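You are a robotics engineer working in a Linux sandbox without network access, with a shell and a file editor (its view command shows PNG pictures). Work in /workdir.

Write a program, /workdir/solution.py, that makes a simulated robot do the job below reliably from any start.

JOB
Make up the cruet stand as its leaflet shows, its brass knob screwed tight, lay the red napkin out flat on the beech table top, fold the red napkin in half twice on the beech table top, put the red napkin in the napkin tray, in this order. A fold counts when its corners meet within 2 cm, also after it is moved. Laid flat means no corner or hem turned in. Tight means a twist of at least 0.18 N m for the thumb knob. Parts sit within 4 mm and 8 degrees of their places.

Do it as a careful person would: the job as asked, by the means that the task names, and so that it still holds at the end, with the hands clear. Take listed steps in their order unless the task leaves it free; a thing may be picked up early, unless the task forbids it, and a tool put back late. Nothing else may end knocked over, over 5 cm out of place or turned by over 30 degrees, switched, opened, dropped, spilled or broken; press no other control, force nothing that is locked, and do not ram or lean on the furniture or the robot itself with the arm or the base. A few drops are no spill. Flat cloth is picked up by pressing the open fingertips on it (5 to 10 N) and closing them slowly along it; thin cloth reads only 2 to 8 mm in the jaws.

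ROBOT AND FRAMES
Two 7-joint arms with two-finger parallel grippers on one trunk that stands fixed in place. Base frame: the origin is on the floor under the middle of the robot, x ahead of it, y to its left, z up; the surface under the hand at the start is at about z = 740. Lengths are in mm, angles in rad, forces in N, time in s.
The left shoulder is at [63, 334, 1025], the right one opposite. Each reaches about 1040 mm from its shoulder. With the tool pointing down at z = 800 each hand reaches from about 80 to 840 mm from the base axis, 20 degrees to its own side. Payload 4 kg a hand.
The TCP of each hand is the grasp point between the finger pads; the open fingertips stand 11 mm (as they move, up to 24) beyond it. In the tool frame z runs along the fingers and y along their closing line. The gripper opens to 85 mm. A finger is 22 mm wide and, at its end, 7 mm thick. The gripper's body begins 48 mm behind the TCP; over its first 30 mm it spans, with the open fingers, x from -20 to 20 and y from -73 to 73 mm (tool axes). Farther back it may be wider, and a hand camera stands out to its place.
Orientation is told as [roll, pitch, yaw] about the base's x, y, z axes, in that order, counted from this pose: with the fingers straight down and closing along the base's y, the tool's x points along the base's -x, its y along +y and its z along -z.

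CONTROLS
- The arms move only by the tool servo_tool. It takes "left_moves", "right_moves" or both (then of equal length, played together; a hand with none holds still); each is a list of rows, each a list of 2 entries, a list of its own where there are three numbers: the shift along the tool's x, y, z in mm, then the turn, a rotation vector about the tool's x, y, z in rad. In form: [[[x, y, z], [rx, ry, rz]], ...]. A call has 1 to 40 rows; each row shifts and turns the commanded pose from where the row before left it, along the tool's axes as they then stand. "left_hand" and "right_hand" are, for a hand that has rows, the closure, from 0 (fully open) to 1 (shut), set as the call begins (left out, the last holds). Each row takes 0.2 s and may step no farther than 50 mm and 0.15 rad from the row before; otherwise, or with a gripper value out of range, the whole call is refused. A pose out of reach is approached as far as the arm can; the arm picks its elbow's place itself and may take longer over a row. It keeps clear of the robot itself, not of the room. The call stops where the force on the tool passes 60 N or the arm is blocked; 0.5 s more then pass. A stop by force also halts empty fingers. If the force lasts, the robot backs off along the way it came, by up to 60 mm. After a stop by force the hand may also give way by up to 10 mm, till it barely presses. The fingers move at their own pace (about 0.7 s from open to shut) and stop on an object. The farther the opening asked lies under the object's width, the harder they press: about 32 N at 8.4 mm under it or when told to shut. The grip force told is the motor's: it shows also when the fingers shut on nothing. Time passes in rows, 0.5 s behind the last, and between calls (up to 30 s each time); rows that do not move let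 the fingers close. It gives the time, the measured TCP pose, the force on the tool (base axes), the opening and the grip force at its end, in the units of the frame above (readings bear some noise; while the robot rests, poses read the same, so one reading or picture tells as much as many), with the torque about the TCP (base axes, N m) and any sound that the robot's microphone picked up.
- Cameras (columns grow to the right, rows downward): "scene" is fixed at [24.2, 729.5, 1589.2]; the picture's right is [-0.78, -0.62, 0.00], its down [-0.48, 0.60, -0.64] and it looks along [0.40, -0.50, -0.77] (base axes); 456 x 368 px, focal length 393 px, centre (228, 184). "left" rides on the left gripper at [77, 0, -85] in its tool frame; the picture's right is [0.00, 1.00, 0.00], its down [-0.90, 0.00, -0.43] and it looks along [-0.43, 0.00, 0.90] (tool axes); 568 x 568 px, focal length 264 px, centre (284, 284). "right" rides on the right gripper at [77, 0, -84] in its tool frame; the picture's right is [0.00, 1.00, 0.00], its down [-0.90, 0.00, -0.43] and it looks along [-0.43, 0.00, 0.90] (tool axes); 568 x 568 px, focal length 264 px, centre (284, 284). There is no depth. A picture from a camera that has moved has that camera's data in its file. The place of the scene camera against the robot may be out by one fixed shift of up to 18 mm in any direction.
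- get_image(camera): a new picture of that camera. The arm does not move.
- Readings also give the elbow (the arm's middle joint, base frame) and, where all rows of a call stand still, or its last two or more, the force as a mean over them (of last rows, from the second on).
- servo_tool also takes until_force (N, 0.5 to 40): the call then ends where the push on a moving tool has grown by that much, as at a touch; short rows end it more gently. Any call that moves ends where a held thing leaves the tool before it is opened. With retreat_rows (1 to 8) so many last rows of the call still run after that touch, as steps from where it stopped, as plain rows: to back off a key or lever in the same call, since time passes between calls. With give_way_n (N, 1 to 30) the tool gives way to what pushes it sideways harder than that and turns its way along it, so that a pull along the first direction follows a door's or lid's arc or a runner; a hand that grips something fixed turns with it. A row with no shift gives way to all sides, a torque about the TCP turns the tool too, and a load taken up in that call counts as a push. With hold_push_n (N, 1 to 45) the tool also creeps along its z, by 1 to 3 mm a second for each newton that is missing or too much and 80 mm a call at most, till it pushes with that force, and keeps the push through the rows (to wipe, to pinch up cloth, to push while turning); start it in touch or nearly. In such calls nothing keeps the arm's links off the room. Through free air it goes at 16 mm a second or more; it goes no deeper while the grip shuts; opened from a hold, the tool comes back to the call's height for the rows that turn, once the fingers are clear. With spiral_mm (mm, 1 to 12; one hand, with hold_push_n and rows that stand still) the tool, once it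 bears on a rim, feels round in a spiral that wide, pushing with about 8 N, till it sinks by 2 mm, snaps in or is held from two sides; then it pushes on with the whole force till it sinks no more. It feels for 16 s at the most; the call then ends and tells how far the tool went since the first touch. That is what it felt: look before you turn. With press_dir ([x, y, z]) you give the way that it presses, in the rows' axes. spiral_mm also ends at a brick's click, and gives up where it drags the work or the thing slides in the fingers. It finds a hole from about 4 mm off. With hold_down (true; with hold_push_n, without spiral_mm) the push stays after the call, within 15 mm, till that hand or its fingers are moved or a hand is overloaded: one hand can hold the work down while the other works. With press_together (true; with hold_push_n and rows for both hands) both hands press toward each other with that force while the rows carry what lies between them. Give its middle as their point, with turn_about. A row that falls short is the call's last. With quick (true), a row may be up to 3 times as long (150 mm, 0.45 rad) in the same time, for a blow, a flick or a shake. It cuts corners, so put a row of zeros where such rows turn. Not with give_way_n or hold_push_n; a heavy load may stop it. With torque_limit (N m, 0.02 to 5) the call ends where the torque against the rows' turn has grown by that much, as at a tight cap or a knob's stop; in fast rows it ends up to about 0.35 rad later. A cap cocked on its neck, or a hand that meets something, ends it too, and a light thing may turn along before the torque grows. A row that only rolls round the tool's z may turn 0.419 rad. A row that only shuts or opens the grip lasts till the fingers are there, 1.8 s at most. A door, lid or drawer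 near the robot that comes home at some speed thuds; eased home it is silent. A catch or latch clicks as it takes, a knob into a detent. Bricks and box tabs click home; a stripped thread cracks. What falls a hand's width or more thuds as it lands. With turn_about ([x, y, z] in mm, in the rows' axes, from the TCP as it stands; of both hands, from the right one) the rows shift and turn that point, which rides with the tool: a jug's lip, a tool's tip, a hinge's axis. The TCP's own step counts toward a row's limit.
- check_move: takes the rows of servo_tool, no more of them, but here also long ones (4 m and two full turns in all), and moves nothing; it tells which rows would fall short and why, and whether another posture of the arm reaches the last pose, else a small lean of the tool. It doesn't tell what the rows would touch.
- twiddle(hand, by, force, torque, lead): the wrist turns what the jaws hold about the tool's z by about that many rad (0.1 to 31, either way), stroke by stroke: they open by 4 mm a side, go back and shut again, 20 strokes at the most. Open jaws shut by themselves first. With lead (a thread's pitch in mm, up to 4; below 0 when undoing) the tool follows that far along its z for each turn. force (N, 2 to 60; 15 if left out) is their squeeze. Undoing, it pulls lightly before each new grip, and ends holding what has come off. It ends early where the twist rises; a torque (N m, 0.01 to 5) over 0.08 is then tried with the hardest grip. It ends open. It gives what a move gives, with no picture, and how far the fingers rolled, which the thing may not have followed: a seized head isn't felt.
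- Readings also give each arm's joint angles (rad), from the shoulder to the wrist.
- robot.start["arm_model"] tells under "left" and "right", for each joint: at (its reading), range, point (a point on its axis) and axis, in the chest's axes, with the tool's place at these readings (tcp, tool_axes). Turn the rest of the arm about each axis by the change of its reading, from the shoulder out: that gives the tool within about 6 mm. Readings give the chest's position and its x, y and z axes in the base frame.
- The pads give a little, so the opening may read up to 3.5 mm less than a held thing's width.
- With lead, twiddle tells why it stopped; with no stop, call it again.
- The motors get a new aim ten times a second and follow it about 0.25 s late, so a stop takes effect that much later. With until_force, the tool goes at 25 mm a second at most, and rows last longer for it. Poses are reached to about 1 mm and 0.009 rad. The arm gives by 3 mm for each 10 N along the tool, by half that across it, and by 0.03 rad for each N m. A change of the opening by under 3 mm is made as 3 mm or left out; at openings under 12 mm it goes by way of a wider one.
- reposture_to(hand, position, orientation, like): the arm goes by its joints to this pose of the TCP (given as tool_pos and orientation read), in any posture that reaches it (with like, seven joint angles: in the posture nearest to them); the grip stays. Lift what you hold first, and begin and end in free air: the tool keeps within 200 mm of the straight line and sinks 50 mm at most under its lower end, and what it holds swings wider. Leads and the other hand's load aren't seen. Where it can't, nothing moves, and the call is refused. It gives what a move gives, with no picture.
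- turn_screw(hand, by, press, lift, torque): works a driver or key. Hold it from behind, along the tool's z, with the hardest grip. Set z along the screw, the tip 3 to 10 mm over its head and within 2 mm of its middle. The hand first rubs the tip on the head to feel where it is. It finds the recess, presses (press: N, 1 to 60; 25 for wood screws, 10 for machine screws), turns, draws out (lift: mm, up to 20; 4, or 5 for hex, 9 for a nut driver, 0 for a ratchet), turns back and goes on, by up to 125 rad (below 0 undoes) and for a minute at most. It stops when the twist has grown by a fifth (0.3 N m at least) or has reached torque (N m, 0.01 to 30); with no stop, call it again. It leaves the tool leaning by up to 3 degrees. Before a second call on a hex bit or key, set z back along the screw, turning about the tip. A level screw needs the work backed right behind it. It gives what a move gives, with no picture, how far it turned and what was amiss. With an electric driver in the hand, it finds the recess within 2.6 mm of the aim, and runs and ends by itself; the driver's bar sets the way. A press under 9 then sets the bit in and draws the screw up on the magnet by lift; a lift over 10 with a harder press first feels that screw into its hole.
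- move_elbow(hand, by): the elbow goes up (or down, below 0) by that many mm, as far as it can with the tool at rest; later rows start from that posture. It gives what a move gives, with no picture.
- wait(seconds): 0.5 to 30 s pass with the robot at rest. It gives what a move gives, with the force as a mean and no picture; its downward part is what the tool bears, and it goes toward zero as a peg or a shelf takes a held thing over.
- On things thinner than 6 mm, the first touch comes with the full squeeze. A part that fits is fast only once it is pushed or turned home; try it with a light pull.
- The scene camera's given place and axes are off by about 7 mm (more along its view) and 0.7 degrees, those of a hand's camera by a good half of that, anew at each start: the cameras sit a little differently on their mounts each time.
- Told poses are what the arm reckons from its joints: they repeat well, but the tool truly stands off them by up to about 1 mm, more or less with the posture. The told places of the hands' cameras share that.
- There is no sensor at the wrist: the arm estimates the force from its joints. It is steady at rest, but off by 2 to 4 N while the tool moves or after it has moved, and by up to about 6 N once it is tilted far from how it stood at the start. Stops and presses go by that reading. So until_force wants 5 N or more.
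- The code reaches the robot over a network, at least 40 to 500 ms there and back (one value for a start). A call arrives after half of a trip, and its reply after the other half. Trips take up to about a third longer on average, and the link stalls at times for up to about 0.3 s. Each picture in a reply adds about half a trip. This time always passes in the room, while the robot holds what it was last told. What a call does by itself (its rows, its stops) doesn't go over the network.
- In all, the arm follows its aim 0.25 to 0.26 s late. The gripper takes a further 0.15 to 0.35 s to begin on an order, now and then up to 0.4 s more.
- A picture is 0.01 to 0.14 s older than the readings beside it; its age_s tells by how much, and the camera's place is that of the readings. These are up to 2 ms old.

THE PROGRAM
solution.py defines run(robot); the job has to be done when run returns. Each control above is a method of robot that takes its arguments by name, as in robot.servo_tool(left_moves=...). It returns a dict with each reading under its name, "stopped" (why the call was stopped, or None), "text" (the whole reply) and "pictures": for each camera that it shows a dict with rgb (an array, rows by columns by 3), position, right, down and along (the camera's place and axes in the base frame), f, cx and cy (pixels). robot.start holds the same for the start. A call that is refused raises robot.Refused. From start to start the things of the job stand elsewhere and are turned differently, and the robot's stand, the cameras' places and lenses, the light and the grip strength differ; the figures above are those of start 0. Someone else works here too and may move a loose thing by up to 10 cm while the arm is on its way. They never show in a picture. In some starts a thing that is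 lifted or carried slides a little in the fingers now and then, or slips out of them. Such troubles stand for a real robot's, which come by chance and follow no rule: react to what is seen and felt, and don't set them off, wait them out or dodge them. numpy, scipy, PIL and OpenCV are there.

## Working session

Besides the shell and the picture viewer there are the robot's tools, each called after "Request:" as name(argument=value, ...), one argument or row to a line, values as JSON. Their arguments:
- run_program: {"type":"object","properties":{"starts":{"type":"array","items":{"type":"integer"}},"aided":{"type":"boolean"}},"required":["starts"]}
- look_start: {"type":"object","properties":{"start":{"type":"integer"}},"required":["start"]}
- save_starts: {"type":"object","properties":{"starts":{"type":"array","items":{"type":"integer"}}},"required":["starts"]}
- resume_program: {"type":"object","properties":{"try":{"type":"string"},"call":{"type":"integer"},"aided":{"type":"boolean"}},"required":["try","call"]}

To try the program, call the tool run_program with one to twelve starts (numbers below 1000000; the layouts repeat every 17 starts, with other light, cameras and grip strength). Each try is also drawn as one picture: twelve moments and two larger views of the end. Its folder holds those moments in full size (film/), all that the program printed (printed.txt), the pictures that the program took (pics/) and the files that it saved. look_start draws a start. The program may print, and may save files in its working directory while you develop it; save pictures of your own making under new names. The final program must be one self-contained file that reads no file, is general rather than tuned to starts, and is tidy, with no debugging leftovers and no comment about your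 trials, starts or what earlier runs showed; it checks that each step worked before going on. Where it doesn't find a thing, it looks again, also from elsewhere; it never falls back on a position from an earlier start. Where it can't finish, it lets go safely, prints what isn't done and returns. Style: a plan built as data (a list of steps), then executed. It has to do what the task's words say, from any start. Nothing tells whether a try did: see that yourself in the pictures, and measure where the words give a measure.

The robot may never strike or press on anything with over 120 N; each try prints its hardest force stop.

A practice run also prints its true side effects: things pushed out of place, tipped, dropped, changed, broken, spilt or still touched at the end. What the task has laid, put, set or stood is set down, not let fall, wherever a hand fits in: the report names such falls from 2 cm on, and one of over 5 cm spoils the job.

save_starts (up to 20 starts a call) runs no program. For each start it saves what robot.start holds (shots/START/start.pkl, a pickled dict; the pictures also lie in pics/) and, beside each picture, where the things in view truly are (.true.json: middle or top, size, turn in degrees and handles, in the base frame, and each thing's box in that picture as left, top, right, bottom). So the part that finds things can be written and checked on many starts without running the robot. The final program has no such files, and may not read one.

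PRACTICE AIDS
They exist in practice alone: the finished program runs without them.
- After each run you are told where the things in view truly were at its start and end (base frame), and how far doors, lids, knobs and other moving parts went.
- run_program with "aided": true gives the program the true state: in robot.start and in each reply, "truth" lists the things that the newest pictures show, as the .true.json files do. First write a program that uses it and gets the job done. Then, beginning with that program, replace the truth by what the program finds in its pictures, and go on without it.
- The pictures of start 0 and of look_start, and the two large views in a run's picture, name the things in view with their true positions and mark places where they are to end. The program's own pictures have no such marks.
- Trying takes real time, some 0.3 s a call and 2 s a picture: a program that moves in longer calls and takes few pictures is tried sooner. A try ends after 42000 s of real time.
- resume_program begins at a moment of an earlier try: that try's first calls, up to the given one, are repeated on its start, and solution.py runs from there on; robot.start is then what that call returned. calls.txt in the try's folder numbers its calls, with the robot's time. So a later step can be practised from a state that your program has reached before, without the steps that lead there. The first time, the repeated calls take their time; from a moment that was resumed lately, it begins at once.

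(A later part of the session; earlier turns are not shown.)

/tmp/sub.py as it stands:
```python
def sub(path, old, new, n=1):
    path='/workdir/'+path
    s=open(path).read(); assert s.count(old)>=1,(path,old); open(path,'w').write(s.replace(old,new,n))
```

```bash
cd /workdir && sed -n 236,246p src/h_napkin.py; cat src/g_hands.py
```

```text
            self.stalls = self.stalls + 1 if before and abs(cloth.area - before.area) < 0.06 * SIDE ** 2 else 0
            spread = cloth.area / SIDE ** 2
            flaws = cloth.flaws(0.55) if spread > 0.88 else []
            holds = self.hems(cloth, flaws) or self.holds(cloth)
            points = holds[self.stalls // 3 % len(holds)] if holds else None
            DEV(self, "look", 1, cloth, points)
            log(">>   flaws", len(flaws), [round(p.likeness * 100) for p in cloth.peaks()])
            if spread > 0.915 and not flaws:
                return
            boxes = [box for box in (self.basket, self.tray) if np.mean(box.outside_by(cloth.outline) < 10) > 0.6]
            if boxes:


# ---------------------------------------------------------------- handling cloth

SIDES = {"left": 1, "right": -1}
OTHER = {"left": "right", "right": "left"}
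AHEAD, LEFTWARD = np.eye(3)[:2]


def tips_at(point, axes, opening=0.0):
    """The pose that puts the fingertips at a point."""
    return np.asarray(point, float) - axes[:, 2] * tip_reach(opening), axes


def stance(anchors, outward, axes, inner, outer, height=0.0, tilt=0.0):
    """Poses and opening that put the pads so far outward of {hand: anchor}, the outer finger raised by a tilt."""
    opening, lean = outer - inner, turn(across(outward) * -tilt)
    offset = outward * (inner + opening / 2 * np.cos(tilt)) + UP * (height + (opening / 2 + 7) * abs(np.sin(tilt)))
    return {h: tips_at(point + offset, lean @ axes[h], opening) for h, point in anchors.items()}, opening


def crosswise(points, way):
    """The direction from the right hand's point to the left one's, and the one square to it that is nearest to `way`."""
    line = unit(at(points["left"] - points["right"], 0))
    return line, across(line) * np.sign(across(line) @ way)


def facing(line):
    """Tool axes that close along a line from right to left, with the camera ahead."""
    return down(bearing(line) + np.pi / 2)


def clamp_way(edge, way, tab):
    """Poses and openings for taking an edge that juts over the table's: leaned far along `way`, the camera on the table's side."""
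    axes = down(bearing(way) + np.pi / 2 * np.sign(way[1]), 0.92 + 0.05 * way[1], bearing(-way))
    edge, closing, stances = edge + 0.6 * tab * min(way[0], 0) * AHEAD, axes[:, 1] * np.sign(axes[2, 1]), []
    for inward, height, opening in ((-30, 35, 72), (-30, -42, 72), (tab - 2, -42, 72), (tab - 2, -18, 38), (tab - 1, -4, 16), (tab, 5, 0)):
        shy = max(5 + way[0] * (90 - inward), 0) * (opening > 20)
        stances.append((tips_at(edge - inward * way - shy * AHEAD + height * UP + opening / 2 * closing, axes, opening), opening))
    return stances


JUT = {"left": 28.0, "right": 32.0}  # how far a corner is slid over the table's edge
TAB = {"left": 24.0, "right": 32.0}  # how deep it is taken between the pads
SPLAY = {"left": 0.0, "right": 0.15}  # how far the hand should then be turned away from that edge


class ClothHands:
    """The ways in which the fingers take, carry and let go of cloth."""

    def __init__(self, place):
        self.place, self.body = place, place.body
        self.holding, self.shortfall, self.idle_forces = (), 0, {hand: [0.0] for hand in HANDS}

    def tips(self, hand):
        position, axes = self.body.pose(hand)
        return position + axes[:, 2] * tip_reach(self.body.width(hand))

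    def reaching(self, hand, point, axes, opening=0.0):
        """The pose with the fingertips at a point, leaned as far as it takes to reach there."""
        axes = self.body.leaning(hand, tips_at(point, axes, opening)[0], axes, 0.985)
        return tips_at(point, axes, opening)

    def level_axes(self, hand, point, closing):
        """Tool axes that close along a level direction, leaned about it as far as it takes to reach a point."""
        arm = self.body.arms[hand]
        outward = across(closing) * np.sign(across(closing) @ (point - arm.shoulder))
        leaned = [down(bearing(outward), lean) for lean in np.arange(0, 0.8, 0.04)]
        return next((axes for axes in leaned if arm.stretch(*tips_at(point + 50 * UP, axes)) < 0.98), leaned[-1])

    def empty(self, hands):
        return [hand for hand in hands if self.body.width(hand) < 0.2]

    def check_hold(self):
        for hand in self.empty(self.holding):
            raise Failed(f"the napkin is not in the {hand} hand")

    def lead(self, points, axes, step=20.0, **options):
        """Move the shut fingertips of one hand or both straight to {hand: point}, keeping hold of the cloth."""
        poses = {h: self.reaching(h, p, axes[h]) for h, p in points.items()}
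        for _ in range(2):
            touched = self.body.move(poses, step, **options)
            self.check_hold()
            if touched or not self.body.now["stopped"]:
                break
        return touched

    def cramped(self, hand, position, axes):
        """Whether the wrist would be nearer to the shoulder than the elbow allows."""
        return self.body.arms[hand].stretch(position, axes) < 0.365

    def tipped(self, points, axes):
        """These axes for {hand: point} close by the robot, the wrists tipped forward as far as the elbows need."""
        for lean in np.arange(0, 0.5, 0.04):
            tipped = {hand: turn(LEFTWARD * lean) @ axes[hand] for hand in points}
            if not any(self.cramped(hand, *tips_at(point - 12 * AHEAD, tipped[hand])) for hand, point in points.items()):
                break
        return tipped

    def lead_close(self, points, axes):
        self.lead(points, self.tipped(points, axes))

    def carry(self, middle, line, span, height, step=20.0, **options):
        """Bring both hands onto a line, so high above the table."""
        points = {hand: at(middle + sign * span / 2 * line, TABLE + height) for hand, sign in SIDES.items()}
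        return self.lead(points, dict.fromkeys(HANDS, facing(line)), step, **options)

    def pull(self):
        return (self.body.force("right") - self.body.force("left"))[1]

    def tauten(self, middle, height, widest):
        """Draw the hands apart till the cloth between them is straight, and tell their distance."""
        span, slack = 0.0, self.pull()
        for _ in range(3):
            touched = self.carry(middle, LEFTWARD, widest, height, 10, until_force=5)
            before, span = span, apart(*map(self.tips, HANDS))
            if not touched or span - before < 15 or before and self.pull() > slack + 7:
                break
        DEV(self, f"taut{span:.0f}", 2)
        return span - 8

    def hover(self, poses, opening):
        """Bring the hands, from their own sides, over some poses, and tell what they see from there."""
        middle = np.mean([p for p, _ in poses.values()], 0)
        for hand, (position, axes) in sorted(poses.items(), reverse=True):
            self.place.travel(hand, at(position + 50 * unit(position - middle), CLEAR), axes, opening=opening)
        self.assume({h: self.reaching(h, at(p, TABLE + 70), r) for h, (p, r) in poses.items()}, opening)
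        return {hand: self.place.look(hand) for hand in poses}

    def descend(self, poses, opening):
        self.assume(poses, opening, 30)
        for hand, pose in poses.items():
            self.body.settle(hand, *pose, 1.0)
            self.idle_forces[hand].append(self.body.force(hand)[2])

    def reading(self, hands, force):
        """What these hands read when they truly press with a force."""
        return float(force + np.clip(max(np.median(self.idle_forces[hand][-5:]) for hand in hands) - 0.5, 0, 5))

    def assume(self, poses, opening, step=45.0):
        self.body.move(poses, step, opening=dict.fromkeys(poses, opening))

    def bear(self, stances, force):
        """Press down on the cloth in the first stance, and keep pressing while the fingers go through the others."""
        body = self.body
        for (last, _), (poses, opening) in zip([stances[0], *stances], stances):
            rows = 7 if poses is last else 3
            body.play({h: [(at(p, body.aim[h][0][2] + min(p[2] - last[h][0][2], 0)), r)] * rows for h, (p, r) in poses.items()},
                      dict.fromkeys(poses, opening), hold_push_n=self.reading(poses, force))
            body.aim.update({hand: body.pose(hand) for hand in poses})
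            DEV(self, f"w{opening:.0f}", 3)

    def squeeze(self, hands, **options):
        """Fingers that met thin cloth may rest on it lightly: ease them and shut again till they press."""
        body = self.body
        for _ in range(3):
            light = {h: body.width(h) + 2.5 for h in hands if body.now[h + "_grip_force"] < 16 and not self.empty([h])}
            for openings in (light, dict.fromkeys(light, 0)) if light else ():
                body.play({hand: [body.aim[hand]] for hand in light}, openings, **options)

    def pinch(self, cloth, points, closing, axes, opening=48):
        """Gather the cloth at {hand: point} between the fingertips; a hand that misses tries again farther in."""
        poses, _ = stance({h: p + 8 * UP for h, p in points.items()}, closing, axes, -opening / 2, opening / 2)
        views, width = self.hover(poses, opening), self.body.width
        poses = {h: (p + cloth.shift_in(views[h], p), r) for h, (p, r) in poses.items()}
        self.descend(poses, opening)
        self.holding = tuple(points)
        for force in (6.5, 8, 9, 10):
            self.bear([(poses, opening), (poses, 0)], force)
            self.squeeze(poses)
            thick = [hand for hand in poses if width(hand) > 3.2]
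            if thick:
                self.rise(thick, 16)
            poses = {h: (p + 7 * unit(at(cloth.middle - p, 0)), r) for h, (p, r) in poses.items() if width(h) < 0.6}
            if not poses:
                return
            log(">>   missed", *((h, width(h)) for h in poses))
            opening = min(opening + 6, 48)
            self.rise(poses, 14)
            self.assume({h: (p + 6 * UP, r) for h, (p, r) in poses.items()}, opening)
            self.assume(poses, opening)
        raise Failed("the fingers do not get hold of the napkin")

    def set_down(self, middle, way, span, beyond=(0, 0, 0, 0, 0)):
        """Land two pinched corners, coming from so far beyond and moving inward, so that their tips trail out."""
        line = across(way) * np.sign(across(way)[1])
        for along, height, wider in zip(beyond, (27, 18, 9, 4, 4), (4, -14, -30, -26, 0)):
            self.carry(middle + along * way, line, span + wider, height, 8)
        DEV(self, "laid", 2)
        self.unpinch(line)

    def unpinch(self, line):
        """Press both pinches on the table and open them outward, which draws their ridges flat."""
        poses, self.holding = dict(self.body.aim), ()
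        self.bear([({h: (p + SIDES[h] * opening / 2 * line, r) for h, (p, r) in poses.items()}, opening)
                   for opening in (0, 18, 36, 52)], 6)
        DEV(self, "unpinched", 2)
        self.rise(poses)

    def slide(self, hand, point, goal, yaws):
        """Press the open fingertips on the folded cloth, and slide and turn it with all its layers."""
        ends = [at(end, TABLE + 9) for end in (point, goal)]
        upright = self.tipped({hand: min(ends, key=lambda end: apart(end, self.body.arms[hand].shoulder))}, {hand: down(np.pi)})[hand]
        start, end = (tips_at(tips, turn(UP * yaw) @ upright, 64) for tips, yaw in zip(ends, yaws))
        self.place.travel(hand, *start, opening=64)
        self.descend({hand: start}, 64)
        self.bear([({hand: start}, 64)], 7)
        self.body.go(hand, at(end[0], self.body.aim[hand][0][2]), end[1], step=10, swing=0.05, hold_push_n=self.reading([hand], 7))
        self.rise([hand])

    def rise(self, hands, by=70):
        self.body.move({h: self.reaching(h, self.tips(h) + by * UP, self.body.aim[h][1], self.body.width(h)) for h in hands})

    def clamping(self, hand, edge, cloud, least_yaw):
        """The direction to lean to and the stances for a clamp for which the arm has room, if there is one."""
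        for yaw in np.arange(0.2, least_yaw, -0.05):
            way = heading(SIDES[hand] * (np.pi / 2 + yaw))
            stances = clamp_way(edge, way, TAB[hand])
            if not any(self.cramped(hand, *pose) for pose, _ in stances) \
                    and all(clearance(*pose, opening, cloud) > 1 for pose, opening in stances[1:3]):
                return way, stances
        return None

    def clamp(self, hand, edge, cloud, thinnest, lift=False):
        """Take a corner that juts over the table's edge by its faces: one finger lifts it from below, the other comes down on it."""
        body, clamping = self.body, self.clamping(hand, edge, cloud, -0.3)
        if clamping is None:
            raise Failed("the arm has no room to take the corner")
        way, stances = clamping
        position, axes = stances[0][0]
        log(">>   way", way.round(2), axes[2, 2].round(2))
        self.assume({hand: (at(position, 1000), axes)}, 72)
        for index, (pose, opening) in enumerate(stances):
            self.assume({hand: pose}, opening, 10 if index else 30)
            if not index:
                body.call("move_elbow", hand=hand, by=200)
                log(">>   elbow", body.now[hand + "_elbow"], body.joints(hand))
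                if body.joints(hand)[1] < 0:
                    raise Failed("the arm's shoulder has turned over")
            DEV(self, f"c{opening}", 2)
        self.holding = hand,
        self.squeeze([hand])
        self.check_hold()
        if body.width(hand) < thinnest or lift and self.leaves_layer(hand, edge, way):
            self.assume({hand: stances[-1][0]}, 0, 10)
            self.release(hand, way)
            self.shortfall = (self.shortfall + 5) % 15
            raise Failed("the fingers did not take all layers")
        self.shortfall = 0
        return way

    def leaves_layer(self, hand, edge, way):
        """Lift a clamped corner, and tell whether a layer has stayed on the table under it."""
        self.body.shift(hand, 36 * UP - 6 * way, step=12)
        under = at(edge, LYING) + mesh(np.arange(16, 34, 2), -SIDES[hand] * np.arange(8, 22, 2), 0).reshape(-1, 3)
        red = self.place.look(hand).tint_at("red", under) > 0
        log(">>   behind", red.mean().round(2))
        DEV(self, "lifted")
        return red.mean() > 0.3

    def clasp(self, cloth, hand, edge, outward, axes):
        """Take the folded cloth beside its spine: one finger pins it while the other pushes its edge up to that one."""
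        view = self.hover(*stance({hand: edge}, outward, {hand: axes}, -31, 8))[hand]
        pins = {hand: at(edge + cloth.shift_in(view, edge) - 31 * outward, TABLE + 10)}
        stances = [stance(pins, outward, {hand: axes}, 0, w, tilt=-2 / (w + 7)) for w in (39, 31, 23, 16)]
        self.descend(*stances[0])
        self.bear(stances, 7)
        position, axes = self.body.aim[hand]
        self.bear([({hand: (position - 5 * outward, axes)}, 0)], 4)
        self.holding += hand,
        self.squeeze([hand])
        self.check_hold()
        DEV(self, "clasped")

    def release(self, hand, ahead, sweep=0):
        """Open the fingers without pushing on the cloth behind or under them, sweep its end ahead, and rise."""
        self.holding, axes = tuple(other for other in self.holding if other != hand), self.body.aim[hand][1]
        point = self.tips(hand) + 14 * ahead + 18 * abs(axes[2, 1]) * UP
        for by in sorted({0, sweep}):
            self.assume({hand: self.reaching(hand, point + by * (ahead - 0.4 * UP), axes, 36)}, 36, 7)
        DEV(self, "released" + hand, 2)
        self.rise([hand], 70)

    def part(self):
        """Raise both hands off the cloth and draw each to its own side."""
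        body = self.body
        here = {hand: body.aim[hand][0] for hand in HANDS}
        gap = apart(*here.values())
        if gap < 330:
            away = unit(at(here["left"] - here["right"], 0)) * max(20, 100 - gap / 2)
            inward = AHEAD * max(self.place.table.front + 170 - max(point[0] for point in here.values()), 0)
            for rise, spread in ((CLEAR + 20, away), (CLEAR + 60, away + 20 * unit(away) + 110 * LEFTWARD)):
                goals = {h: at(here[h] + s * spread + inward, max(here[h][2], rise)) for h, s in SIDES.items()}
                body.move({h: (p, body.leaning(h, p, facing(-body.aim[h][1][:, 1]), 0.985)) for h, p in goals.items()})
```

```bash
cd /workdir && sed -n 270,557p src/e_cruet.py
```

```text
            raise Failed(f"the {shape.name} has slid in the fingers")

    def draw_in(self):
        """Bring a part that was taken near the table's edge farther in, as low as the things around it allow."""
        table, (position, axes) = self.place.table, self.body.aim[self.hand]
        inward = np.array([max(table.front + 120 - position[0], 0), min(table.left - 110 - position[1], 0), 0])
        cloud, load = self.obstacles(self.held.shape), np.vstack([self.held.cloud()[::4] @ axes.T - sag * UP for sag in (0, 15)])
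        for rise, swing in itertools.product(range(0, 100, 20), (0, 0.5, -0.5)) if np.linalg.norm(inward) > 20 else ():
            way = np.linspace(0, 1, 9)[:, None] * (turn(UP * swing) @ inward) + position + rise * UP
            if all(clearance(point, axes, self.body.width(self.hand), cloud) > 6
                   and spatial.distance.cdist(load + point, cloud).min() > 10 for point in way):
                return self.body.play({self.hand: glide((position, axes), (way[0], axes), 3) + [(p, axes) for p in way[1:]]})

    def carry(self, position, axes):
        """Bring the held part over a position, above all else on the table."""
        if self.body.aim[self.hand][0][2] < CLEAR:
            self.draw_in()
        level = CLEAR + max(np.linalg.norm(self.held.cloud(), axis=1).max(), droop(axes, 0))
        self.place.travel(self.hand, position, axes, level)
        self.check_width(self.held.shape)

    def release(self):
        self.body.jaws(self.hand, 2 * self.held.shape.radius + 14)
        self.held = None
        position, axes = self.body.aim[self.hand]
        above = at(position, max(position[2] + 15, CLEAR + droop(axes, 0)))
        self.body.go(self.hand, above, self.body.leaning(self.hand, above, axes, 0.99), step=25)

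    def touch_down(self, lowest, highest, force=6):
        """Lower the hand till the part bears, which it can between two heights of the TCP; gives the height."""
        height = np.inf
        for _ in range(6):
            touched = self.body.go(self.hand, at(self.body.aim[self.hand][0], lowest), until_force=force)
            before, height = height, self.body.pose(self.hand)[0][2]
            if not touched or height < highest or before - height < 3:
                break
        return height

    def set_down(self, spot, axes):
        """Put the held part on the table at a spot, with the hand in these axes."""
        part = self.held.moved(np.zeros(3), axes)
        position = at(spot, TABLE + part.shape.half_height(part.tilt)) - part.middle
        self.place.lower(self.hand, at(position, min(position[2] + 45, self.body.aim[self.hand][0][2])), axes)
        self.touch_down(position[2] - 12, position[2] + 8)
        self.loose[part.shape] = self.in_hand()
        self.release()

    def put_aside(self):
        """Take the held part to a free spot; unless it is upright, to one where it can be tipped up."""
        part, axes = self.in_hand(), self.body.aim[self.hand][1]
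        shape, cloud = part.shape, self.obstacles(part.shape)
        spots = self.free_spots(cloud, part.middle)
        spot = spots[0]
        if part.toppled:
            def worth(option):
                ways = option[1] + np.array([-0.08, 0.08])
                poses = zip(*resting(shape, np.array([[*option[0][:2], way + np.pi] for way in ways]), TABLE, np.pi / 2))
                return min(round(self.tipping(Part(shape, *pose), way, cloud)[0]) for pose, way in zip(poses, ways))

            spot, way = max(((spot, way) for spot in spots for way in self.tipping_ways(spot)), key=worth)
            if not part.inverted:
                axes = turn(UP * (way - bearing(-part.axis))) @ axes
        self.carry(at(spot - axes @ self.held.middle, CLEAR), axes)
        self.set_down(spot, axes)

    def fetch(self, shape):
        """Get a part upright into the hand, first standing it up or bringing it in reach if need be."""
        for _ in range(7):
            part = self.examine(shape)
            upright = part.tilt < 0.1 and part.score > (0.7 if shape is KNOB else 0.45)
            grip = self.grip_from_above(part) if upright else None
            if grip:
                self.hover(part, grip)
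                return self.pick_up(part, grip)
            tip = self.best_tipping(part) if part.toppled else None
            if tip:
                grip, (_, tipped) = tip
                self.pick_up(part, grip)
                self.body.shift(self.hand, 35 * UP, step=15)
                try:
                    self.body.go(self.hand, self.body.aim[self.hand][0], tipped, swing=0.1)
                except OutOfReach:
                    tipped = grip[1]
                self.set_down(part.middle, tipped)
                continue
            grip = self.any_grip(part)
            neighbours = [other for other in self.loose.values() if 0 < apart(other.middle, part.middle) < 100]
            if grip is None and neighbours:
                part = self.examine(min(neighbours, key=lambda other: apart(other.middle, part.middle)).shape)
                grip = self.any_grip(part)
            if grip is None:
                raise Failed(f"there is no room for the fingers around the {shape.name}")
            self.hover(part, grip)
            self.pick_up(part, grip)
            self.put_aside()
        raise Failed(f"the {shape.name} would not stand upright")

    def pose_over(self, foot, axes):
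        """The TCP position that puts the held part's foot at a point."""
        return foot - axes @ self.held.foot

    def present(self, shape, entry):
        """Bring the held part's foot just over the place where it goes in, at the height `entry`."""
        cloud, home = self.obstacles(shape), self.home(shape)
        inward = bearing(self.stand.middle - home.middle) if shape in BOTTLES else 0.0

        def worth(yaw):
            poses = [(self.pose_over(at(home.foot, z), down(yaw)), down(yaw)) for z in (home.foot[2], entry + 10)]
            rating = self.rate(poses, 2 * shape.radius + 14, cloud[cloud[:, 2] > STAND_TOP])
            return rating + 4 * np.cos(yaw - inward) if rating > 0 else -9

        yaw = max(YAWS, key=worth)
        if worth(yaw) < 0:
            raise Failed(f"the hand has no way to the place of the {shape.name}")
        axes = down(yaw)
        self.carry(self.pose_over(home.foot, axes), axes)
        view = self.place.look(self.hand)
        self.stand = find_stand([view], self.stand)
        if apart(self.home(shape).middle, home.middle) > 8:
            return self.present(shape, entry)
        slid = max((self.in_hand().moved(-UP * by, np.eye(3)) for by in range(-2, 22, 2)),
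                   key=lambda part: fit_outline([view], part, axes, [FIXED] * 5, (2,)).score)
        seen = fit_outline([view], slid, axes, [0.1, FIXED, 3, FIXED, FIXED], (3, 2))
        if seen.score < (0.33 if shape is KNOB else 0.25):
            raise Failed(f"the {shape.name} has turned in the fingers")
        self.hold(seen)
        position = self.pose_over(at(self.home(shape).foot, entry + 6), axes)
        self.place.lower(self.hand, position, axes)
        self.body.settle(self.hand, position, axes)
        return position[2] - 6

    def insert(self, shape, entry):
        """Lower the held part into its place, feeling for the opening if it meets the rim."""
        rim = self.present(shape, entry)
        seated = rim - entry + self.home(shape).foot[2]
        height = self.touch_down(seated - 8, rim + 4)
        if height > seated + 3:
            self.body.play({self.hand: [self.body.aim[self.hand]] * 2}, hold_push_n=8, spiral_mm=5)
            height = self.touch_down(seated - 8, seated + 4, force=9)
        if height > seated + 22:
            raise Failed(f"the {shape.name} does not go home")

    # ---- steps

    def fit(self, shape):
        """Put the post over the rod, or a bottle into the well of its colour."""
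        if shape not in self.loose and self.is_home(self.look_at_stand(), shape):
            return self.fitted.append(shape)
        self.fetch(shape)
        self.insert(shape, STAND_TOP if shape in BOTTLES else ROD_TOP)
        self.release()
        if not self.is_home(self.look_at_stand(), shape):
            raise Failed(f"the {shape.name} does not sit in its place")
        self.fitted.append(shape)

    def knob_height(self):
        """How far the knob stands over its seat, or None if it isn't on the rod."""
        views, home = self.look_at_stand(), self.home(KNOB)
        self.tell_wells_apart(views)
        rough = max((home.moved(UP * rise, np.eye(3)) for rise in range(0, 15, 2)),
                    key=lambda part: part.shows_in(views, alone=True))
        part = fit_outline(views, rough, np.eye(3), [2, 2, 4, FIXED, FIXED], (4, 3, 2))
        on_rod = part.shows_in(views) > 0.3 and apart(part.middle, home.middle) < 4
        return part.middle[2] - home.middle[2] if on_rod else None

    def twist_knob(self, by, torque=KNOB_TORQUES[0]):
        """Turn the knob on; tells whether it came tight."""
        reply = self.body.call("twiddle", hand=self.hand, by=by, lead=THREAD_LEAD, torque=torque)
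        self.body.aim[self.hand] = self.body.pose(self.hand)
        return "torque asked for" in (reply["stopped"] or "")

    def start_knob(self):
        if KNOB not in self.loose and self.knob_height() is not None:
            return
        self.fetch(KNOB)
        rim = self.pose_over(at(self.stand.middle, ROD_TOP), TOOL_DOWN)[2]
        self.present(KNOB, ROD_TOP)
        if self.touch_down(rim - 8, rim + 4, force=5) < rim - 6:
            raise Failed("the knob missed the rod")
        self.twist_knob(9)
        self.release()
        if self.knob_height() is None:
            raise Failed("the knob did not take the thread")

    def tighten_knob(self):
        rise = self.knob_height()
        if rise is None:
            self.start_knob()
            rise = self.knob_height() or 0.0
        position = self.home(KNOB).middle + UP * (rise + PAD + 1)
        self.place.travel(self.hand, position, TOOL_DOWN, ROD_TOP + 55, opening=44)
        self.place.lower(self.hand, position, TOOL_DOWN)
        self.body.settle(self.hand, position, TOOL_DOWN)
        tight = any(self.twist_knob(31, torque) for torque in KNOB_TORQUES[0 if rise > 2 else 2:])
        self.body.shift(self.hand, 45 * UP, step=20)
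        rise = self.knob_height()
        if not tight or rise is None or rise > 3.5:
            raise Failed("the knob is not screwed down tight")
        self.fitted = [shape for shape in self.fitted if shape is not KNOB] + [KNOB]

    def move_stand(self, spot):
        """Carry the stand by its top to a spot, just off the table; if it comes down on something, less far."""
        body, place, hand = self.body, self.place, self.hand
        top, width = (self.home(KNOB).middle, 2 * KNOB.radius) if KNOB in self.fitted else (at(self.stand.middle, ROD_TOP - 3), 8)
        way = at(spot, 0) - at(top, 0)
        yaw = bearing(top + way / 2 - body.arms[hand].shoulder)
        axes = min((body.leaning(hand, end + 50 * UP, down(yaw)) for end in (top, top + way)), key=lambda r: -r[2, 2])
        position = top - PAD * axes[:, 2] + UP * 11 * abs(axes[2, 0])
        place.travel(hand, position, axes, ROD_TOP + 55, opening=44)
        place.lower(hand, position, axes)
        body.jaws(hand, 0)
        if abs(body.width(hand) - width) > 7:
            raise Failed("the cruet stand is not between the fingers")
        for share in (1, 0.75, 0.5, 0):
            body.go(hand, at(body.aim[hand][0], position[2] + 11), step=4)
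            body.go(hand, position + share * way + 11 * UP, step=10)
            if self.lower_stand(position + share * way):
                break
        body.jaws(hand, 44)
        body.shift(hand, 45 * UP, step=20)
        self.stand = Stand(top + share * way, self.stand.angle, self.stand.tints)
        self.look_at_stand()

    def lower_stand(self, position):
        """Lower the hand till the stand bears; tells whether it got down to the table."""
        for _ in range(5):
            self.body.go(self.hand, position - UP, step=4)
            if self.body.pose(self.hand)[0][2] < position[2] + 2.5:
                return True
            if self.body.force(self.hand)[2] > -3:
                break
        return False

    def stand_spots(self):
        """Places on the beech top to which the stand can be carried straight, past all that lies about."""
        table, here = self.place.table, self.stand.middle
        spots = mesh(np.arange(table.front + 100, table.leaflet_foot - 100, 10),
                     np.arange(table.left - 450, table.left - 95, 10), STAND_TOP).reshape(-1, 3)
        cloud = np.vstack([self.board, table.leaflet_cloud()[:1]] + [part.cloud() for part in self.loose.values()])
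        axes = turn(UP * (self.stand.angle - np.pi / 4))
        local, ways = (cloud[::2] - here) @ axes, (spots - here) @ axes
        least = np.minimum(np.abs(local[:, :2]).max(1) - 0.5, STAND_HALF + 10)
        free = [(np.abs(local - share * ways[:, None])[..., :2].max(2) > least).all(1) for share in np.linspace(0, 1, 16)]
        return spots[np.all(free, 0)]

    def bring_stand_in_reach(self):
        arm = self.body.arms[self.hand]

        def stretch(middle):
            return max(arm.stretch(at(middle + self.stand.well(index) - self.stand.middle, 860), TOOL_DOWN)
                       for index in range(4))

        if stretch(self.stand.middle) > 0.995:
            self.look_at_stand()
            spots = [spot for spot in self.stand_spots() if stretch(spot) < 0.97]
            if spots:
                self.move_stand(min(spots, key=lambda spot: apart(spot, self.stand.middle)))

    def clear_stand_away(self):
        """Move the finished stand to the left, so that the middle of the table is free."""
        arm = self.body.arms[self.hand]
        self.look_at_stand()
        spots = [spot for spot in self.stand_spots() if arm.stretch(at(spot, 930), TOOL_DOWN) < 0.97]
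        if spots:
            best = max(spots, key=lambda spot: spot[1] - 0.1 * apart(spot, self.stand.middle))
            if best[1] > self.stand.middle[1] + 25:
                self.move_stand(best)

    def check(self):
        """Make sure that all parts still sit in their places."""
        views = self.look_at_stand()
        for shape in BOTTLES:
            if not self.is_home(views, shape):
                self.fitted = [other for other in self.fitted if other is not shape]
                self.fit(shape)

    def let_go(self):
        """Set down what the hand still holds and draw it clear; what is known of the parts no longer counts."""
        body, hand = self.body, self.hand
        body.play({hand: [body.aim[hand]] * 3})
        if self.held is not None and body.width(hand) > 8:
            try:
                self.put_aside()
            except Failed:
                self.touch_down(TABLE + 20, TABLE + 30)
        self.held, self.loose = None, {}
        body.jaws(hand, max(body.width(hand) + 14, 44))
        self.place.withdraw(hand)
```

```bash
cd /workdir && cat src/f_cloth.py src/d_place.py
```

```text
# ---------------------------------------------------------------- seeing the napkin

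SIDE, CELL, LYING = 318.0, 19.7, TABLE + 1
Peak = collections.namedtuple("Peak", "point inward likeness")


def across(way):
    """The level direction to the left of another."""
    return np.cross(UP, unit(at(way, 0)))


def disc(radius):
    return cv2.getStructuringElement(cv2.MORPH_ELLIPSE, (2 * radius + 1,) * 2)


class Cloth:
    """The napkin as some views show it: mapped from straight above, a millimetre to a cell."""

    def __init__(self, views, middle, half=330, level=LYING, least=2500):
        self.views, self.level = views, level
        self.origin = at(middle, level) - [half, half, 0]
        self.plane = self.origin + mesh(np.arange(2 * half), np.arange(2 * half), 0)
        red = (mean_tint(views, "red", self.plane) > 0).astype(np.uint8)
        labels, _ = ndimage.label(cv2.morphologyEx(red, cv2.MORPH_CLOSE, disc(9)))
        sizes = np.bincount(labels.ravel(), minlength=2)[1:]
        if sizes.max() < least:
            raise Failed("the napkin was not found")
        self.mask = ndimage.binary_fill_holes(labels == sizes.argmax() + 1)
        self.area, self.middle = float(self.mask.sum()), self.plane[self.mask].mean(0)
        border = max(cv2.findContours(self.mask.astype(np.uint8), cv2.RETR_EXTERNAL, cv2.CHAIN_APPROX_NONE)[0], key=len)
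        self.outline = self.plane[border[:, 0, 1], border[:, 0, 0]]

    def covers(self, points):
        return pick(self.mask.astype(np.float32), (points - self.origin)[..., 1::-1]) > 0.5

    def onto(self, point):
        """The point itself if it is on the cloth, else one just inside the outline."""
        nearest = self.outline[np.argmin(np.linalg.norm(self.outline - point, axis=1))]
        return point if self.covers(point[None])[0] else nearest + 8 * unit(self.middle - nearest)

    def size(self):
        """How far it reaches from left to right, and from near to far."""
        return np.array([np.ptp(self.outline @ way) for way in self.directions()[::-1]])

    def is_whole(self):
        """Whether the views reach beyond the outline all round."""
        beyond = self.outline + 12 * np.array([unit(way) for way in self.outline - self.middle])
        return np.mean(sum(view.sees(beyond) for view in self.views) < 0.5) < 0.02

    def shift_in(self, view, near):
        """How far off a later, closer view has the cloth around a point."""
        points = at(near, self.level) + mesh(*[np.arange(-70, 71, 2)] * 2, 0).reshape(-1, 3)
        points = points[np.all([view.sees(points + 7 * way) > 0.9 for way in ring(4)], 0)]
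        seen = Cloth([view], near, 110, self.level, 600).covers(points)
        shifts = mesh(*[np.arange(-9, 10)] * 2, 0).reshape(-1, 3)
        misses = [np.mean(seen != self.covers(points - shift)) + 0.0012 * np.linalg.norm(shift) for shift in shifts]
        if min(misses) > 0.5 * seen.mean():
            raise Failed("the napkin is no longer where it was")
        return shifts[np.argmin(misses)]

    def directions(self):
        """The two directions of its edges that are nearest to ahead and to the left."""
        angle = np.radians(cv2.minAreaRect(self.outline[:, :2].astype(np.float32))[2])
        return heading(wrap(4 * angle) / 4), heading(wrap(4 * angle) / 4 + np.pi / 2)

    def flaws(self, least):
        """The outward directions of those corners of the spread napkin that are rumpled or turned in."""
        sound, first = [peak.point for peak in self.peaks() if peak.likeness > least], bearing(sum(self.directions()))
        ways = [heading(first + quarter * np.pi / 2) for quarter in range(4)]
        return [way for way in ways if all(apart(point, self.tip(way)) > 25 for point in sound)]

    def paleness(self, points):
        """From 0 on the red ground to 1 on a stripe."""
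        seen = sum(view.sees(points) for view in self.views)
        redness = sum(pick(view.colours()[..., 1], view.project(points)) * view.sees(points) for view in self.views)
        return np.clip((0.65 - redness / np.maximum(seen, 1e-3)) / 0.5, 0, 1) * (seen > 0.9) * self.covers(points)

    def edge(self, point, way):
        """Where the cloth ends, going from a point on it along `way`."""
        line = at(point, self.level) + np.outer(np.arange(0, 400, 0.5), unit(at(way, 0)))
        return line[np.argmin(self.covers(line))]

    def extent(self, point, way, aside, offsets):
        """How far the cloth reaches from a point along `way`, as a mean over some lines so far to one side."""
        return np.mean([self.edge(point + offset * aside, way) - point for offset in offsets], 0) @ way

    def straight_end(self, point, sense):
        """How far the outline runs about straight from a point of it, in one sense of going round."""
        line = np.roll(self.outline, -np.argmin(np.linalg.norm(self.outline - point, axis=1)), 0)[::4 * sense]
        bent = (n for n in range(10, len(line)) if np.abs((line[:n] - point) @ across(line[n] - point)).max() > 16)
        return line[next(bent, 10) - 4]

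    def tip(self, way):
        """The point of the outline that lies farthest along a direction."""
        return self.outline[np.argmax(self.outline @ way)]

    def corner(self, first, second):
        """Where the two edges meet that face these directions; a curled tip does not count."""
        tip, normals, levels = self.tip(first + second), [], []
        for facing, other in ((first, second), (second, first)):
            lines = tip - np.arange(14, 62, 2)[:, None, None] * other - np.arange(-25, 25, 0.5)[:, None] * facing
            covered = self.covers(lines)
            rim = lines[np.arange(len(lines)), covered.argmax(1)]
            rim = rim[covered.any(1) & ~covered[:, 0] & (sum(view.sees(rim + 4 * facing) for view in self.views) > 0.9)]
            if len(rim) < 10:
                return tip
            slope, level = np.polyfit(rim @ other, rim @ facing, 1)
            normals.append((facing - slope * other)[:2])
            levels.append(level)
        return at(np.linalg.solve(normals, levels), self.level)

    def peaks(self):
        """The jutting points of the outline, each with its likeness to a flat, pointed corner of the napkin."""
        line = ndimage.gaussian_filter1d(self.outline, 2, axis=0, mode="wrap")
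        before, after = np.roll(line, 30, 0) - line, np.roll(line, -30, 0) - line
        sharpness = (before * after).sum(1) / np.linalg.norm(before, axis=1) / np.linalg.norm(after, axis=1)
        sharpness[~self.covers(line + (before + after) / 3)] = -1
        peaks = []
        for index in np.flatnonzero((sharpness == ndimage.maximum_filter1d(sharpness, 50, mode="wrap")) & (sharpness > -0.8)):
            ways = [unit(line[(index + 56 * sign) % len(line)] - line[(index + 12 * sign) % len(line)]) for sign in (1, -1)]
            steps = np.arange(6, 74, 2.0)
            patch = line[index] + steps[:, None, None] * ways[0] + steps[:, None] * ways[1]
            pale, likeness = self.paleness(patch), 0.0
            for first, second in itertools.product(np.arange(30, 46, 2), repeat=2):
                stripes = np.add.outer(np.abs(steps - first) < 3, np.abs(steps - second) < 3)
                likeness = max(likeness, np.corrcoef(stripes.ravel(), pale.ravel() + 1e-6 * stripes.ravel())[0, 1])
            likeness *= self.covers(patch).mean() ** 2 * np.clip(2.5 - 3 * abs(ways[0] @ ways[1]), 0, 1)
            inward, around = unit(before[index] + after[index]), mesh(*[np.arange(-32, 33)] * 2, 0)
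            depths = around[self.covers(line[index] + around)] @ unit(ways[0] + ways[1])
            likeness *= np.interp(np.sum(depths < depths.min() + 10), [190, 240], [1, 0.6])
            peaks.append(Peak(line[index], inward, likeness))
        return peaks

    def top_corner(self, first, second):
        """The top layer's corner that faces two directions, going by the stripes that cross near it, and how well they show."""
        pale, steps = ndimage.gaussian_filter(self.paleness(self.plane).astype(np.float32), 1.5), np.arange(22, 66)
        spots = (self.tip(first + second) - steps[:, None, None] * first - steps[:, None] * second).reshape(-1, 3)
        scores, arms = [], []
        for way, length in ((first, 31), (second, 31), (-first, 21), (-second, 21)):
            ways = np.array([turn(UP * angle) @ way for angle in np.linspace(-0.4, 0.4, 17)])
            lines = spots[:, None, None] + ways[:, None] * np.arange(5, length, 2.5)[:, None] - self.origin
            along = pick(pale, lines[..., 1::-1].reshape(len(spots), -1, 2)).reshape(lines.shape[:3])
            along = along.mean(2) + along.min(2)
            scores.append(along.max(1))
            arms.append(0.25 * way + 0.75 * ways[along.argmax(1)])
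        scores = np.array(scores) + 1e-6
        best = np.argmax(scores.min(0) + scores.mean(0))
        return spots[best] + 2 * CELL * (arms[0][best] + arms[1][best]), scores[:2, best].min() / scores[:, best].max()

    def layers_meet(self, first, second):
        """Whether the corner that faces two directions is one point, with the top layer lying flat out to it."""
        tip, (top, flatness) = self.tip(first + second), self.top_corner(first, second)
        near = self.outline[np.linalg.norm(self.outline - tip, axis=1) < 42]
        ends = [near[np.argmax(near @ way)] for way in (first + 0.38 * second, second + 0.38 * first)]
        log(">>   meet", round(apart(*ends)), round(max(apart(top, point) for point in (tip, *ends))), round(flatness * 100))
        return apart(*ends) < 16.5 and flatness > 0.55 and max(apart(top, point) for point in (tip, *ends)) < 22

    def stands_up(self, slanting, first, second):
        """Whether the corner that faces two directions is raised, so that a slanting view has it farther out along the second."""
        tip, way = self.tip(first + second), second + 0.5 * first
        reaches = [(cloth.outline[np.linalg.norm(cloth.outline - tip, axis=1) < 32] @ way).max() for cloth in (self, slanting)]
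        log(">>   meet up", round(reaches[1] - reaches[0]))
        return reaches[1] - reaches[0] > 11


# ---------------------------------------------------------------- the workplace

CLEAR = ROD_TOP + 24
PARKED = {"left": (at([480, 420], 1080), down(np.pi)), "right": (at([480, -400], 1080), down(-1.2))}
EASY = {"left": down(0.6), "right": down(-0.6)}


class Workplace:
    """The robot at the table: looking, and crossing the table above all that stands on it."""

    def __init__(self, robot):
        self.body = Body(robot)
        self.eyes = {hand: Eye() for hand in HANDS}
        self.table = None

    def look(self, hand):
        picture = self.body.call("get_image", camera=hand)["pictures"][hand]
        return View(picture, self.eyes[hand], self.body.pose(hand), self.body.width(hand))

    def travel(self, hand, position, axes, level=CLEAR + 14, opening=None, then=()):
        """Cross to above a position; an empty hand that gets stuck on the way is untangled at its home."""
        try:
            self.cross(hand, position, axes, level, opening, then)
        except OutOfReach:
            if opening is None:
                raise
            here = self.body.aim[hand][0]
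            self.body.untangle(hand, at((here + 3 * PARKED[hand][0]) / 4, 1100), down(bearing(axes[:, 1]) - np.pi / 2))
            self.cross(hand, position, axes, level, opening, then)

    def cross(self, hand, position, axes, level, opening, then):
        """Rise to a level and cross to above a position; the hand turns only well back from the leaflet."""
        body = self.body
        here, start_axes = body.aim[hand]
        start, end = at(here, max(here[2], level)), at(position, max(position[2], level))

        def kept_back(point):
            limit = self.table.leaflet_foot - 40 + 0.37 * (point[2] - 900) if self.table else np.inf
            return np.r_[min(point[0], limit), point[1:]] if point[2] < 1040 else point

        for point, wanted, crossing in ((start, start_axes, False), (kept_back(start), start_axes, False),
                                        (kept_back(end), axes, True), (end, axes, False)):
            if crossing or np.linalg.norm(point - body.aim[hand][0]) > 1:
                body.go(hand, point, body.leaning(hand, point, wanted, 0.985), unwind=crossing,
                        opening=opening if crossing else None, then=[(position, axes), *then])

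    def view_from(self, hand, position, axes):
        self.travel(hand, position, axes, opening=FULL_OPENING)
        return self.look(hand)

    def lower(self, hand, position, axes, force=10):
        """Go down to a pose, feeling for things in the way."""
        for _ in range(3):
            before = self.body.pose(hand)[0]
            if not self.body.go(hand, position, axes, step=20, until_force=force):
                return
            if np.linalg.norm(self.body.pose(hand)[0] - before) < 6:
                break
        raise Failed(f"something is in the way of the {hand} hand")

    def withdraw(self, hand):
        """Raise an empty hand clear of the table, whatever posture it was left in."""
        position, axes = self.body.aim[hand]
        self.travel(hand, position, axes, CLEAR + 60, opening=self.body.width(hand))
        self.travel(hand, position, EASY[hand], CLEAR + 60, opening=FULL_OPENING)

    def park(self, hand):
        """Take a hand out of the way, and right its elbow if that has drifted to one side."""
        self.travel(hand, *PARKED[hand], opening=FULL_OPENING)
        if abs(self.body.joints(hand)[2]) > 0.8:
            with contextlib.suppress(Failed):
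                self.body.untangle(hand, *PARKED[hand])
```

```bash
cd /workdir && cat exp/full.py exp/dv2.py; cat sub.py; nproc; cat sq.py
```

```text
VERB[0]=2
DEVCAMS.update(lifted='r'); _D=DEV
def pairs(C):
    return min(max(np.linalg.norm(C[a]-C[b]),np.linalg.norm(C[c]-C[d])) for a,b,c,d in ((0,1,3,2),(0,3,1,2)))
def DEV(o,tag,*a):
    if tag in('c72','c38','c16','goal','drag','releasedright','releasedleft','over0.5','over0.06','over0.18','over0.33','over0.7','over0.85','open','unpinched'): return
    if tag[:4] in('taut','pinc','laid') and STEP[0].startswith('lay'): return log('>>  ',tag)
    _D(o,tag,*a)
    if tag in('strip','packet','stowed'):
        C=corners(o.body); log('>> RESULT%d'%(1+('strip','packet','stowed').index(tag)),round(pairs(C)) if tag=='strip' else spread(C))
T0=_time.time(); CAP=74*60; STEP=['']
_lg=Body.call
def _capped(self,control,**a):
    if _time.time()-T0>CAP: log('!! TIME CAP'); raise SystemExit
    return _lg(self,control,**a)
Body.call=_capped
_co=carry_out
def carry_out(step):
    STEP[0]=step.name; ok=_co(step)
    n={'lay the napkin out flat':'flat','fold the napkin in half again':'fold2'}.get(step.name,step.name)
    log(f'>> == {n}: {ok} call {_n[0]} real {(_time.time()-T0)/60:.0f} min'); return ok
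_cc=Napkin.check_corner
def _cc2(self,side,level):
    TAG[0]=f'corner{side} {level}'
    try: return _cc(self,side,level)
    finally: TAG[0]=''
Napkin.check_corner=_cc2
def run(robot):
    place=Workplace(robot); cruet=Cruet(place); nk=Napkin(place,cruet); plan=make_plan(cruet,nk)
    execute(plan,place.body)
    while STEP[0]=='draw the hand clear' and _time.time()-T0<CAP-12*60:
        log('!! FAILED DONE'); execute(plan[[s.name for s in plan].index('lay the napkin out flat'):],place.body)
    log('!! FAILED END',STEP[0][:8])
# dev hooks for the integrated program
VERB=[1]
KN2={}
def nap(b):
    t=thing(b,'red napkin')
    if t: KN2['n']=t
    return KN2.get('n')
def corners(b): return np.array(nap(b)['own_corners'])
_s=[0]
def save(im,name):
    _s[0]+=1; cv2.imwrite(f's{_s[0]:02d}_{name}.png',im[:,:,::-1])
def snap(b,name,cam='scene',c=(520,60)):
    p=pic(b,cam); im=p['rgb']
    if cam=='scene':
        v=at(c,830)-p['position']; u=int(p['cx']+p['f']*(v@p['right'])/(v@p['along'])); w=int(p['cy']+p['f']*(v@p['down'])/(v@p['along']))
        im=cv2.resize(cv2.copyMakeBorder(im,130,130,130,130,0)[w:w+260,u:u+260],(520,520),interpolation=cv2.INTER_CUBIC)
    save(im,name)
_vinit=View.__init__
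def _v2(self,picture,*a): _vinit(self,picture,*a); self.rgb=np.ascontiguousarray(picture['rgb'])
View.__init__=_v2
def spread(C): return int(max(np.linalg.norm(p-q) for p in C for q in C))
def brief(C):
    I=lambda v:np.round(v).astype(int).tolist()
    if spread(C)<75:
        o=np.argsort(C[:,2]); H=C*[1,1,0]
        return 'order',''.join(map(str,o)),I(C[o[0]]),I(C[o[1:]]-C[o[0]]),'SPREAD',spread(C),spread(H)
    for a,b,c,d in ((0,1,3,2),(0,3,1,2)):
        if max(np.linalg.norm(C[a]-C[b]),np.linalg.norm(C[c]-C[d]))<75:
            out=[]
            for i,j in sorted(((a,b),(c,d)),key=lambda p:-C[p[0]][1]):
                if C[i][2]>C[j][2]: i,j=j,i
                out+=[f'{i}{j}',I(C[i]),I(C[j]-C[i])]
            return out
    return (I(C),)
def shot(nk,cl,name,marks=(),half=260,c=None):
    b=nk.body; c=nk.spot+[30,0,0] if c is None else c; g=(np.arange(400)-199.5)*half/200
    P=mesh(c[0]-g,c[1]-g,cl.level); im=np.zeros((400,400,3),np.uint8)
    for v in cl.views[::-1]:
        px=v.project(P).astype(np.float32); m=v.sees(P)>0.5
        im[m]=cv2.remap(v.rgb,px[...,0],px[...,1],cv2.INTER_CUBIC)[m]
    uv=lambda k:(int(200+(c[1]-k[1])*200/half),int(200+(c[0]-k[0])*200/half))
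    C=corners(b); pk=cl.peaks()
    for i,k in enumerate(C): cv2.circle(im,uv(k),2,(0,255,255),-1); cv2.putText(im,str(i),(uv(k)[0]+4,uv(k)[1]-4),0,.45,(0,255,255),1)
    for k in marks: cv2.drawMarker(im,uv(k),(0,255,0),cv2.MARKER_CROSS,12,2)
    for p in pk: cv2.putText(im,f'{p.likeness*10:.0f}',uv(p.point-18*p.inward),0,.5,(255,255,255),2)
    cv2.putText(im,f"{_os.path.basename(_os.getcwd())[-8:]} #{_n[0]} {nap(b)['lies_open']} a{cl.area/SIDE**2:.2f}",(4,392),0,.55,(0,255,0),2)
    save(im,name); log(f'>> {name} call',_n[0],'t',b.now['time_s'],'open',nap(b)['lies_open'],'area',round(cl.area/SIDE**2,3),*brief(C))
def keep(nk):
    w,c=nk.place,nk.cruet
    _pickle.dump(dict(eyes={h:(e.mount,e.beech) for h,e in w.eyes.items()},table=dict(w.table.__dict__),stand=(c.stand.middle,c.stand.angle,c.stand.tints),board=c.board,
       boxes=[(x.middle,x.angle) for x in (nk.tray,nk.basket)],spot=nk.spot),open('state.pkl','wb'))
DEVCAMS={}
def DEV(o,tag,level=1,cloth=None,points=None):
    if cloth is not None:
        keep(o); return shot(o,cloth,tag,list((points or {}).values()),*((130,cloth.middle) if cloth.area<0.33*SIDE**2 and tag!='look' else ()))
    if not hasattr(o,'body'): return log('>>  ',tag)
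    b=o.body
    if level>VERB[0] and tag not in DEVCAMS: return log('>>  ',tag) if level<3 else None
    for h in DEVCAMS.get(tag,''): snap(b,tag+h,{'l':'left','r':'right','s':'scene'}[h])
    if not DEVCAMS.get(tag): pic(b,'scene')
    C=corners(b); hs=getattr(o,'hands',o)
    log(f'>>   {tag:8s} #{_n[0]}',*brief(C),'tips',[(hs.tips(h).round().astype(int).tolist(),b.width(h)) for h in HANDS])
def resumed(robot,run):
    import glob
    w=Workplace(robot); st=_pickle.load(open(glob.glob(f'/workdir/runs/{run}*/state.pkl')[0],'rb'))
    for h,(m,be) in st['eyes'].items(): w.eyes[h].mount,w.eyes[h].beech=m,be
    w.table=Table.__new__(Table); w.table.__dict__.update(st['table'])
    c=Cruet(w); c.stand=Stand(*st['stand']); c.board=st['board']; c.fitted=list(SHAPES)
    nk=Napkin(w,c); w.body.heeds_losses=False
    if 'boxes' in st: nk.tray,nk.basket=[Box(k,*a) for k,a in zip((TRAY,BASKET),st['boxes'])]; nk.spot=st['spot']
    return nk,w.body
def oblique(nk,name,p,frm,h='right',dist=150,lean=0.8):
    """view of point p from the side `frm` (bearing)"""
    b=nk.body; R=down(frm,-lean); cam=at(p+dist*heading(frm),TABLE+135); pos=cam-R@np.array([77,0,-85.])
    nk.place.travel(h,pos,down(frm),opening=85); b.go(h,at(pos,pos[2]+30),R); v=nk.place.look(h); u=v.project(at(p,748)).astype(int)
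    im=cv2.copyMakeBorder(v.rgb,100,100,100,100,0)[u[1]+20:u[1]+180,u[0]+20:u[0]+180]; save(cv2.resize(im,(400,400),interpolation=cv2.INTER_CUBIC),name)
    b.go(h,at(pos,900),down(frm))
import os as _o
def sub(path, old, new, n=1):
    path=_o.path.join('/workdir',path)
    s=open(path).read(); assert s.count(old)>=1,(path,old); open(path,'w').write(s.replace(old,new,n))

def between(path,a,b,new):
    path=_o.path.join('/workdir',path)
    s=open(path).read(); i=s.index(a); j=s.index(b,i) if b else len(s); open(path,'w').write(s[:i]+new+s[j:])

def put(path,a,b,new):
    s=open(path).read(); i=s.index(a); j=s.index(b,i) if b else len(s); open(path,'w').write(s[:i]+new+s[j:])
2
import re,glob,sys
for f in sorted(glob.glob(f'/workdir/runs/{sys.argv[1]}_*/log.txt')):
    o=[]
    for l in open(f):
        if m:=re.match(r'>> look call (\d+).*open (\S+)',l): o.append(f'{float(m[2])*100:.0f}')
        elif m:=re.match(r'>>   flaws ([1-9])',l): o[-1]+='f'*int(m[1])
        elif m:=re.match(r'>>   taut(\d+)',l): o.append('t'+m[1])
        elif l.startswith('>>   missed'): o.append('m')
        elif m:=re.match(r">>   meet (.*)",l): o.append("("+m[1]+")")
        elif m:=re.match(r'>> RESULT(\d) (\d+)',l): o.append(f'[R{m[1]}={m[2]}]')
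        elif m:=re.match(r'>> == (flat|fold2): True call (\d+) real (\d+)',l): o.append(f'<{m[1]} #{m[2]} {m[3]}min>')
        elif m:=re.match(r'!! (?:FAILED|LETGO) (.*)',l): o.append('{'+m[1].replace('the ','')[:52]+'}')
    print(f.split('/')[3][-3:],*o)
```

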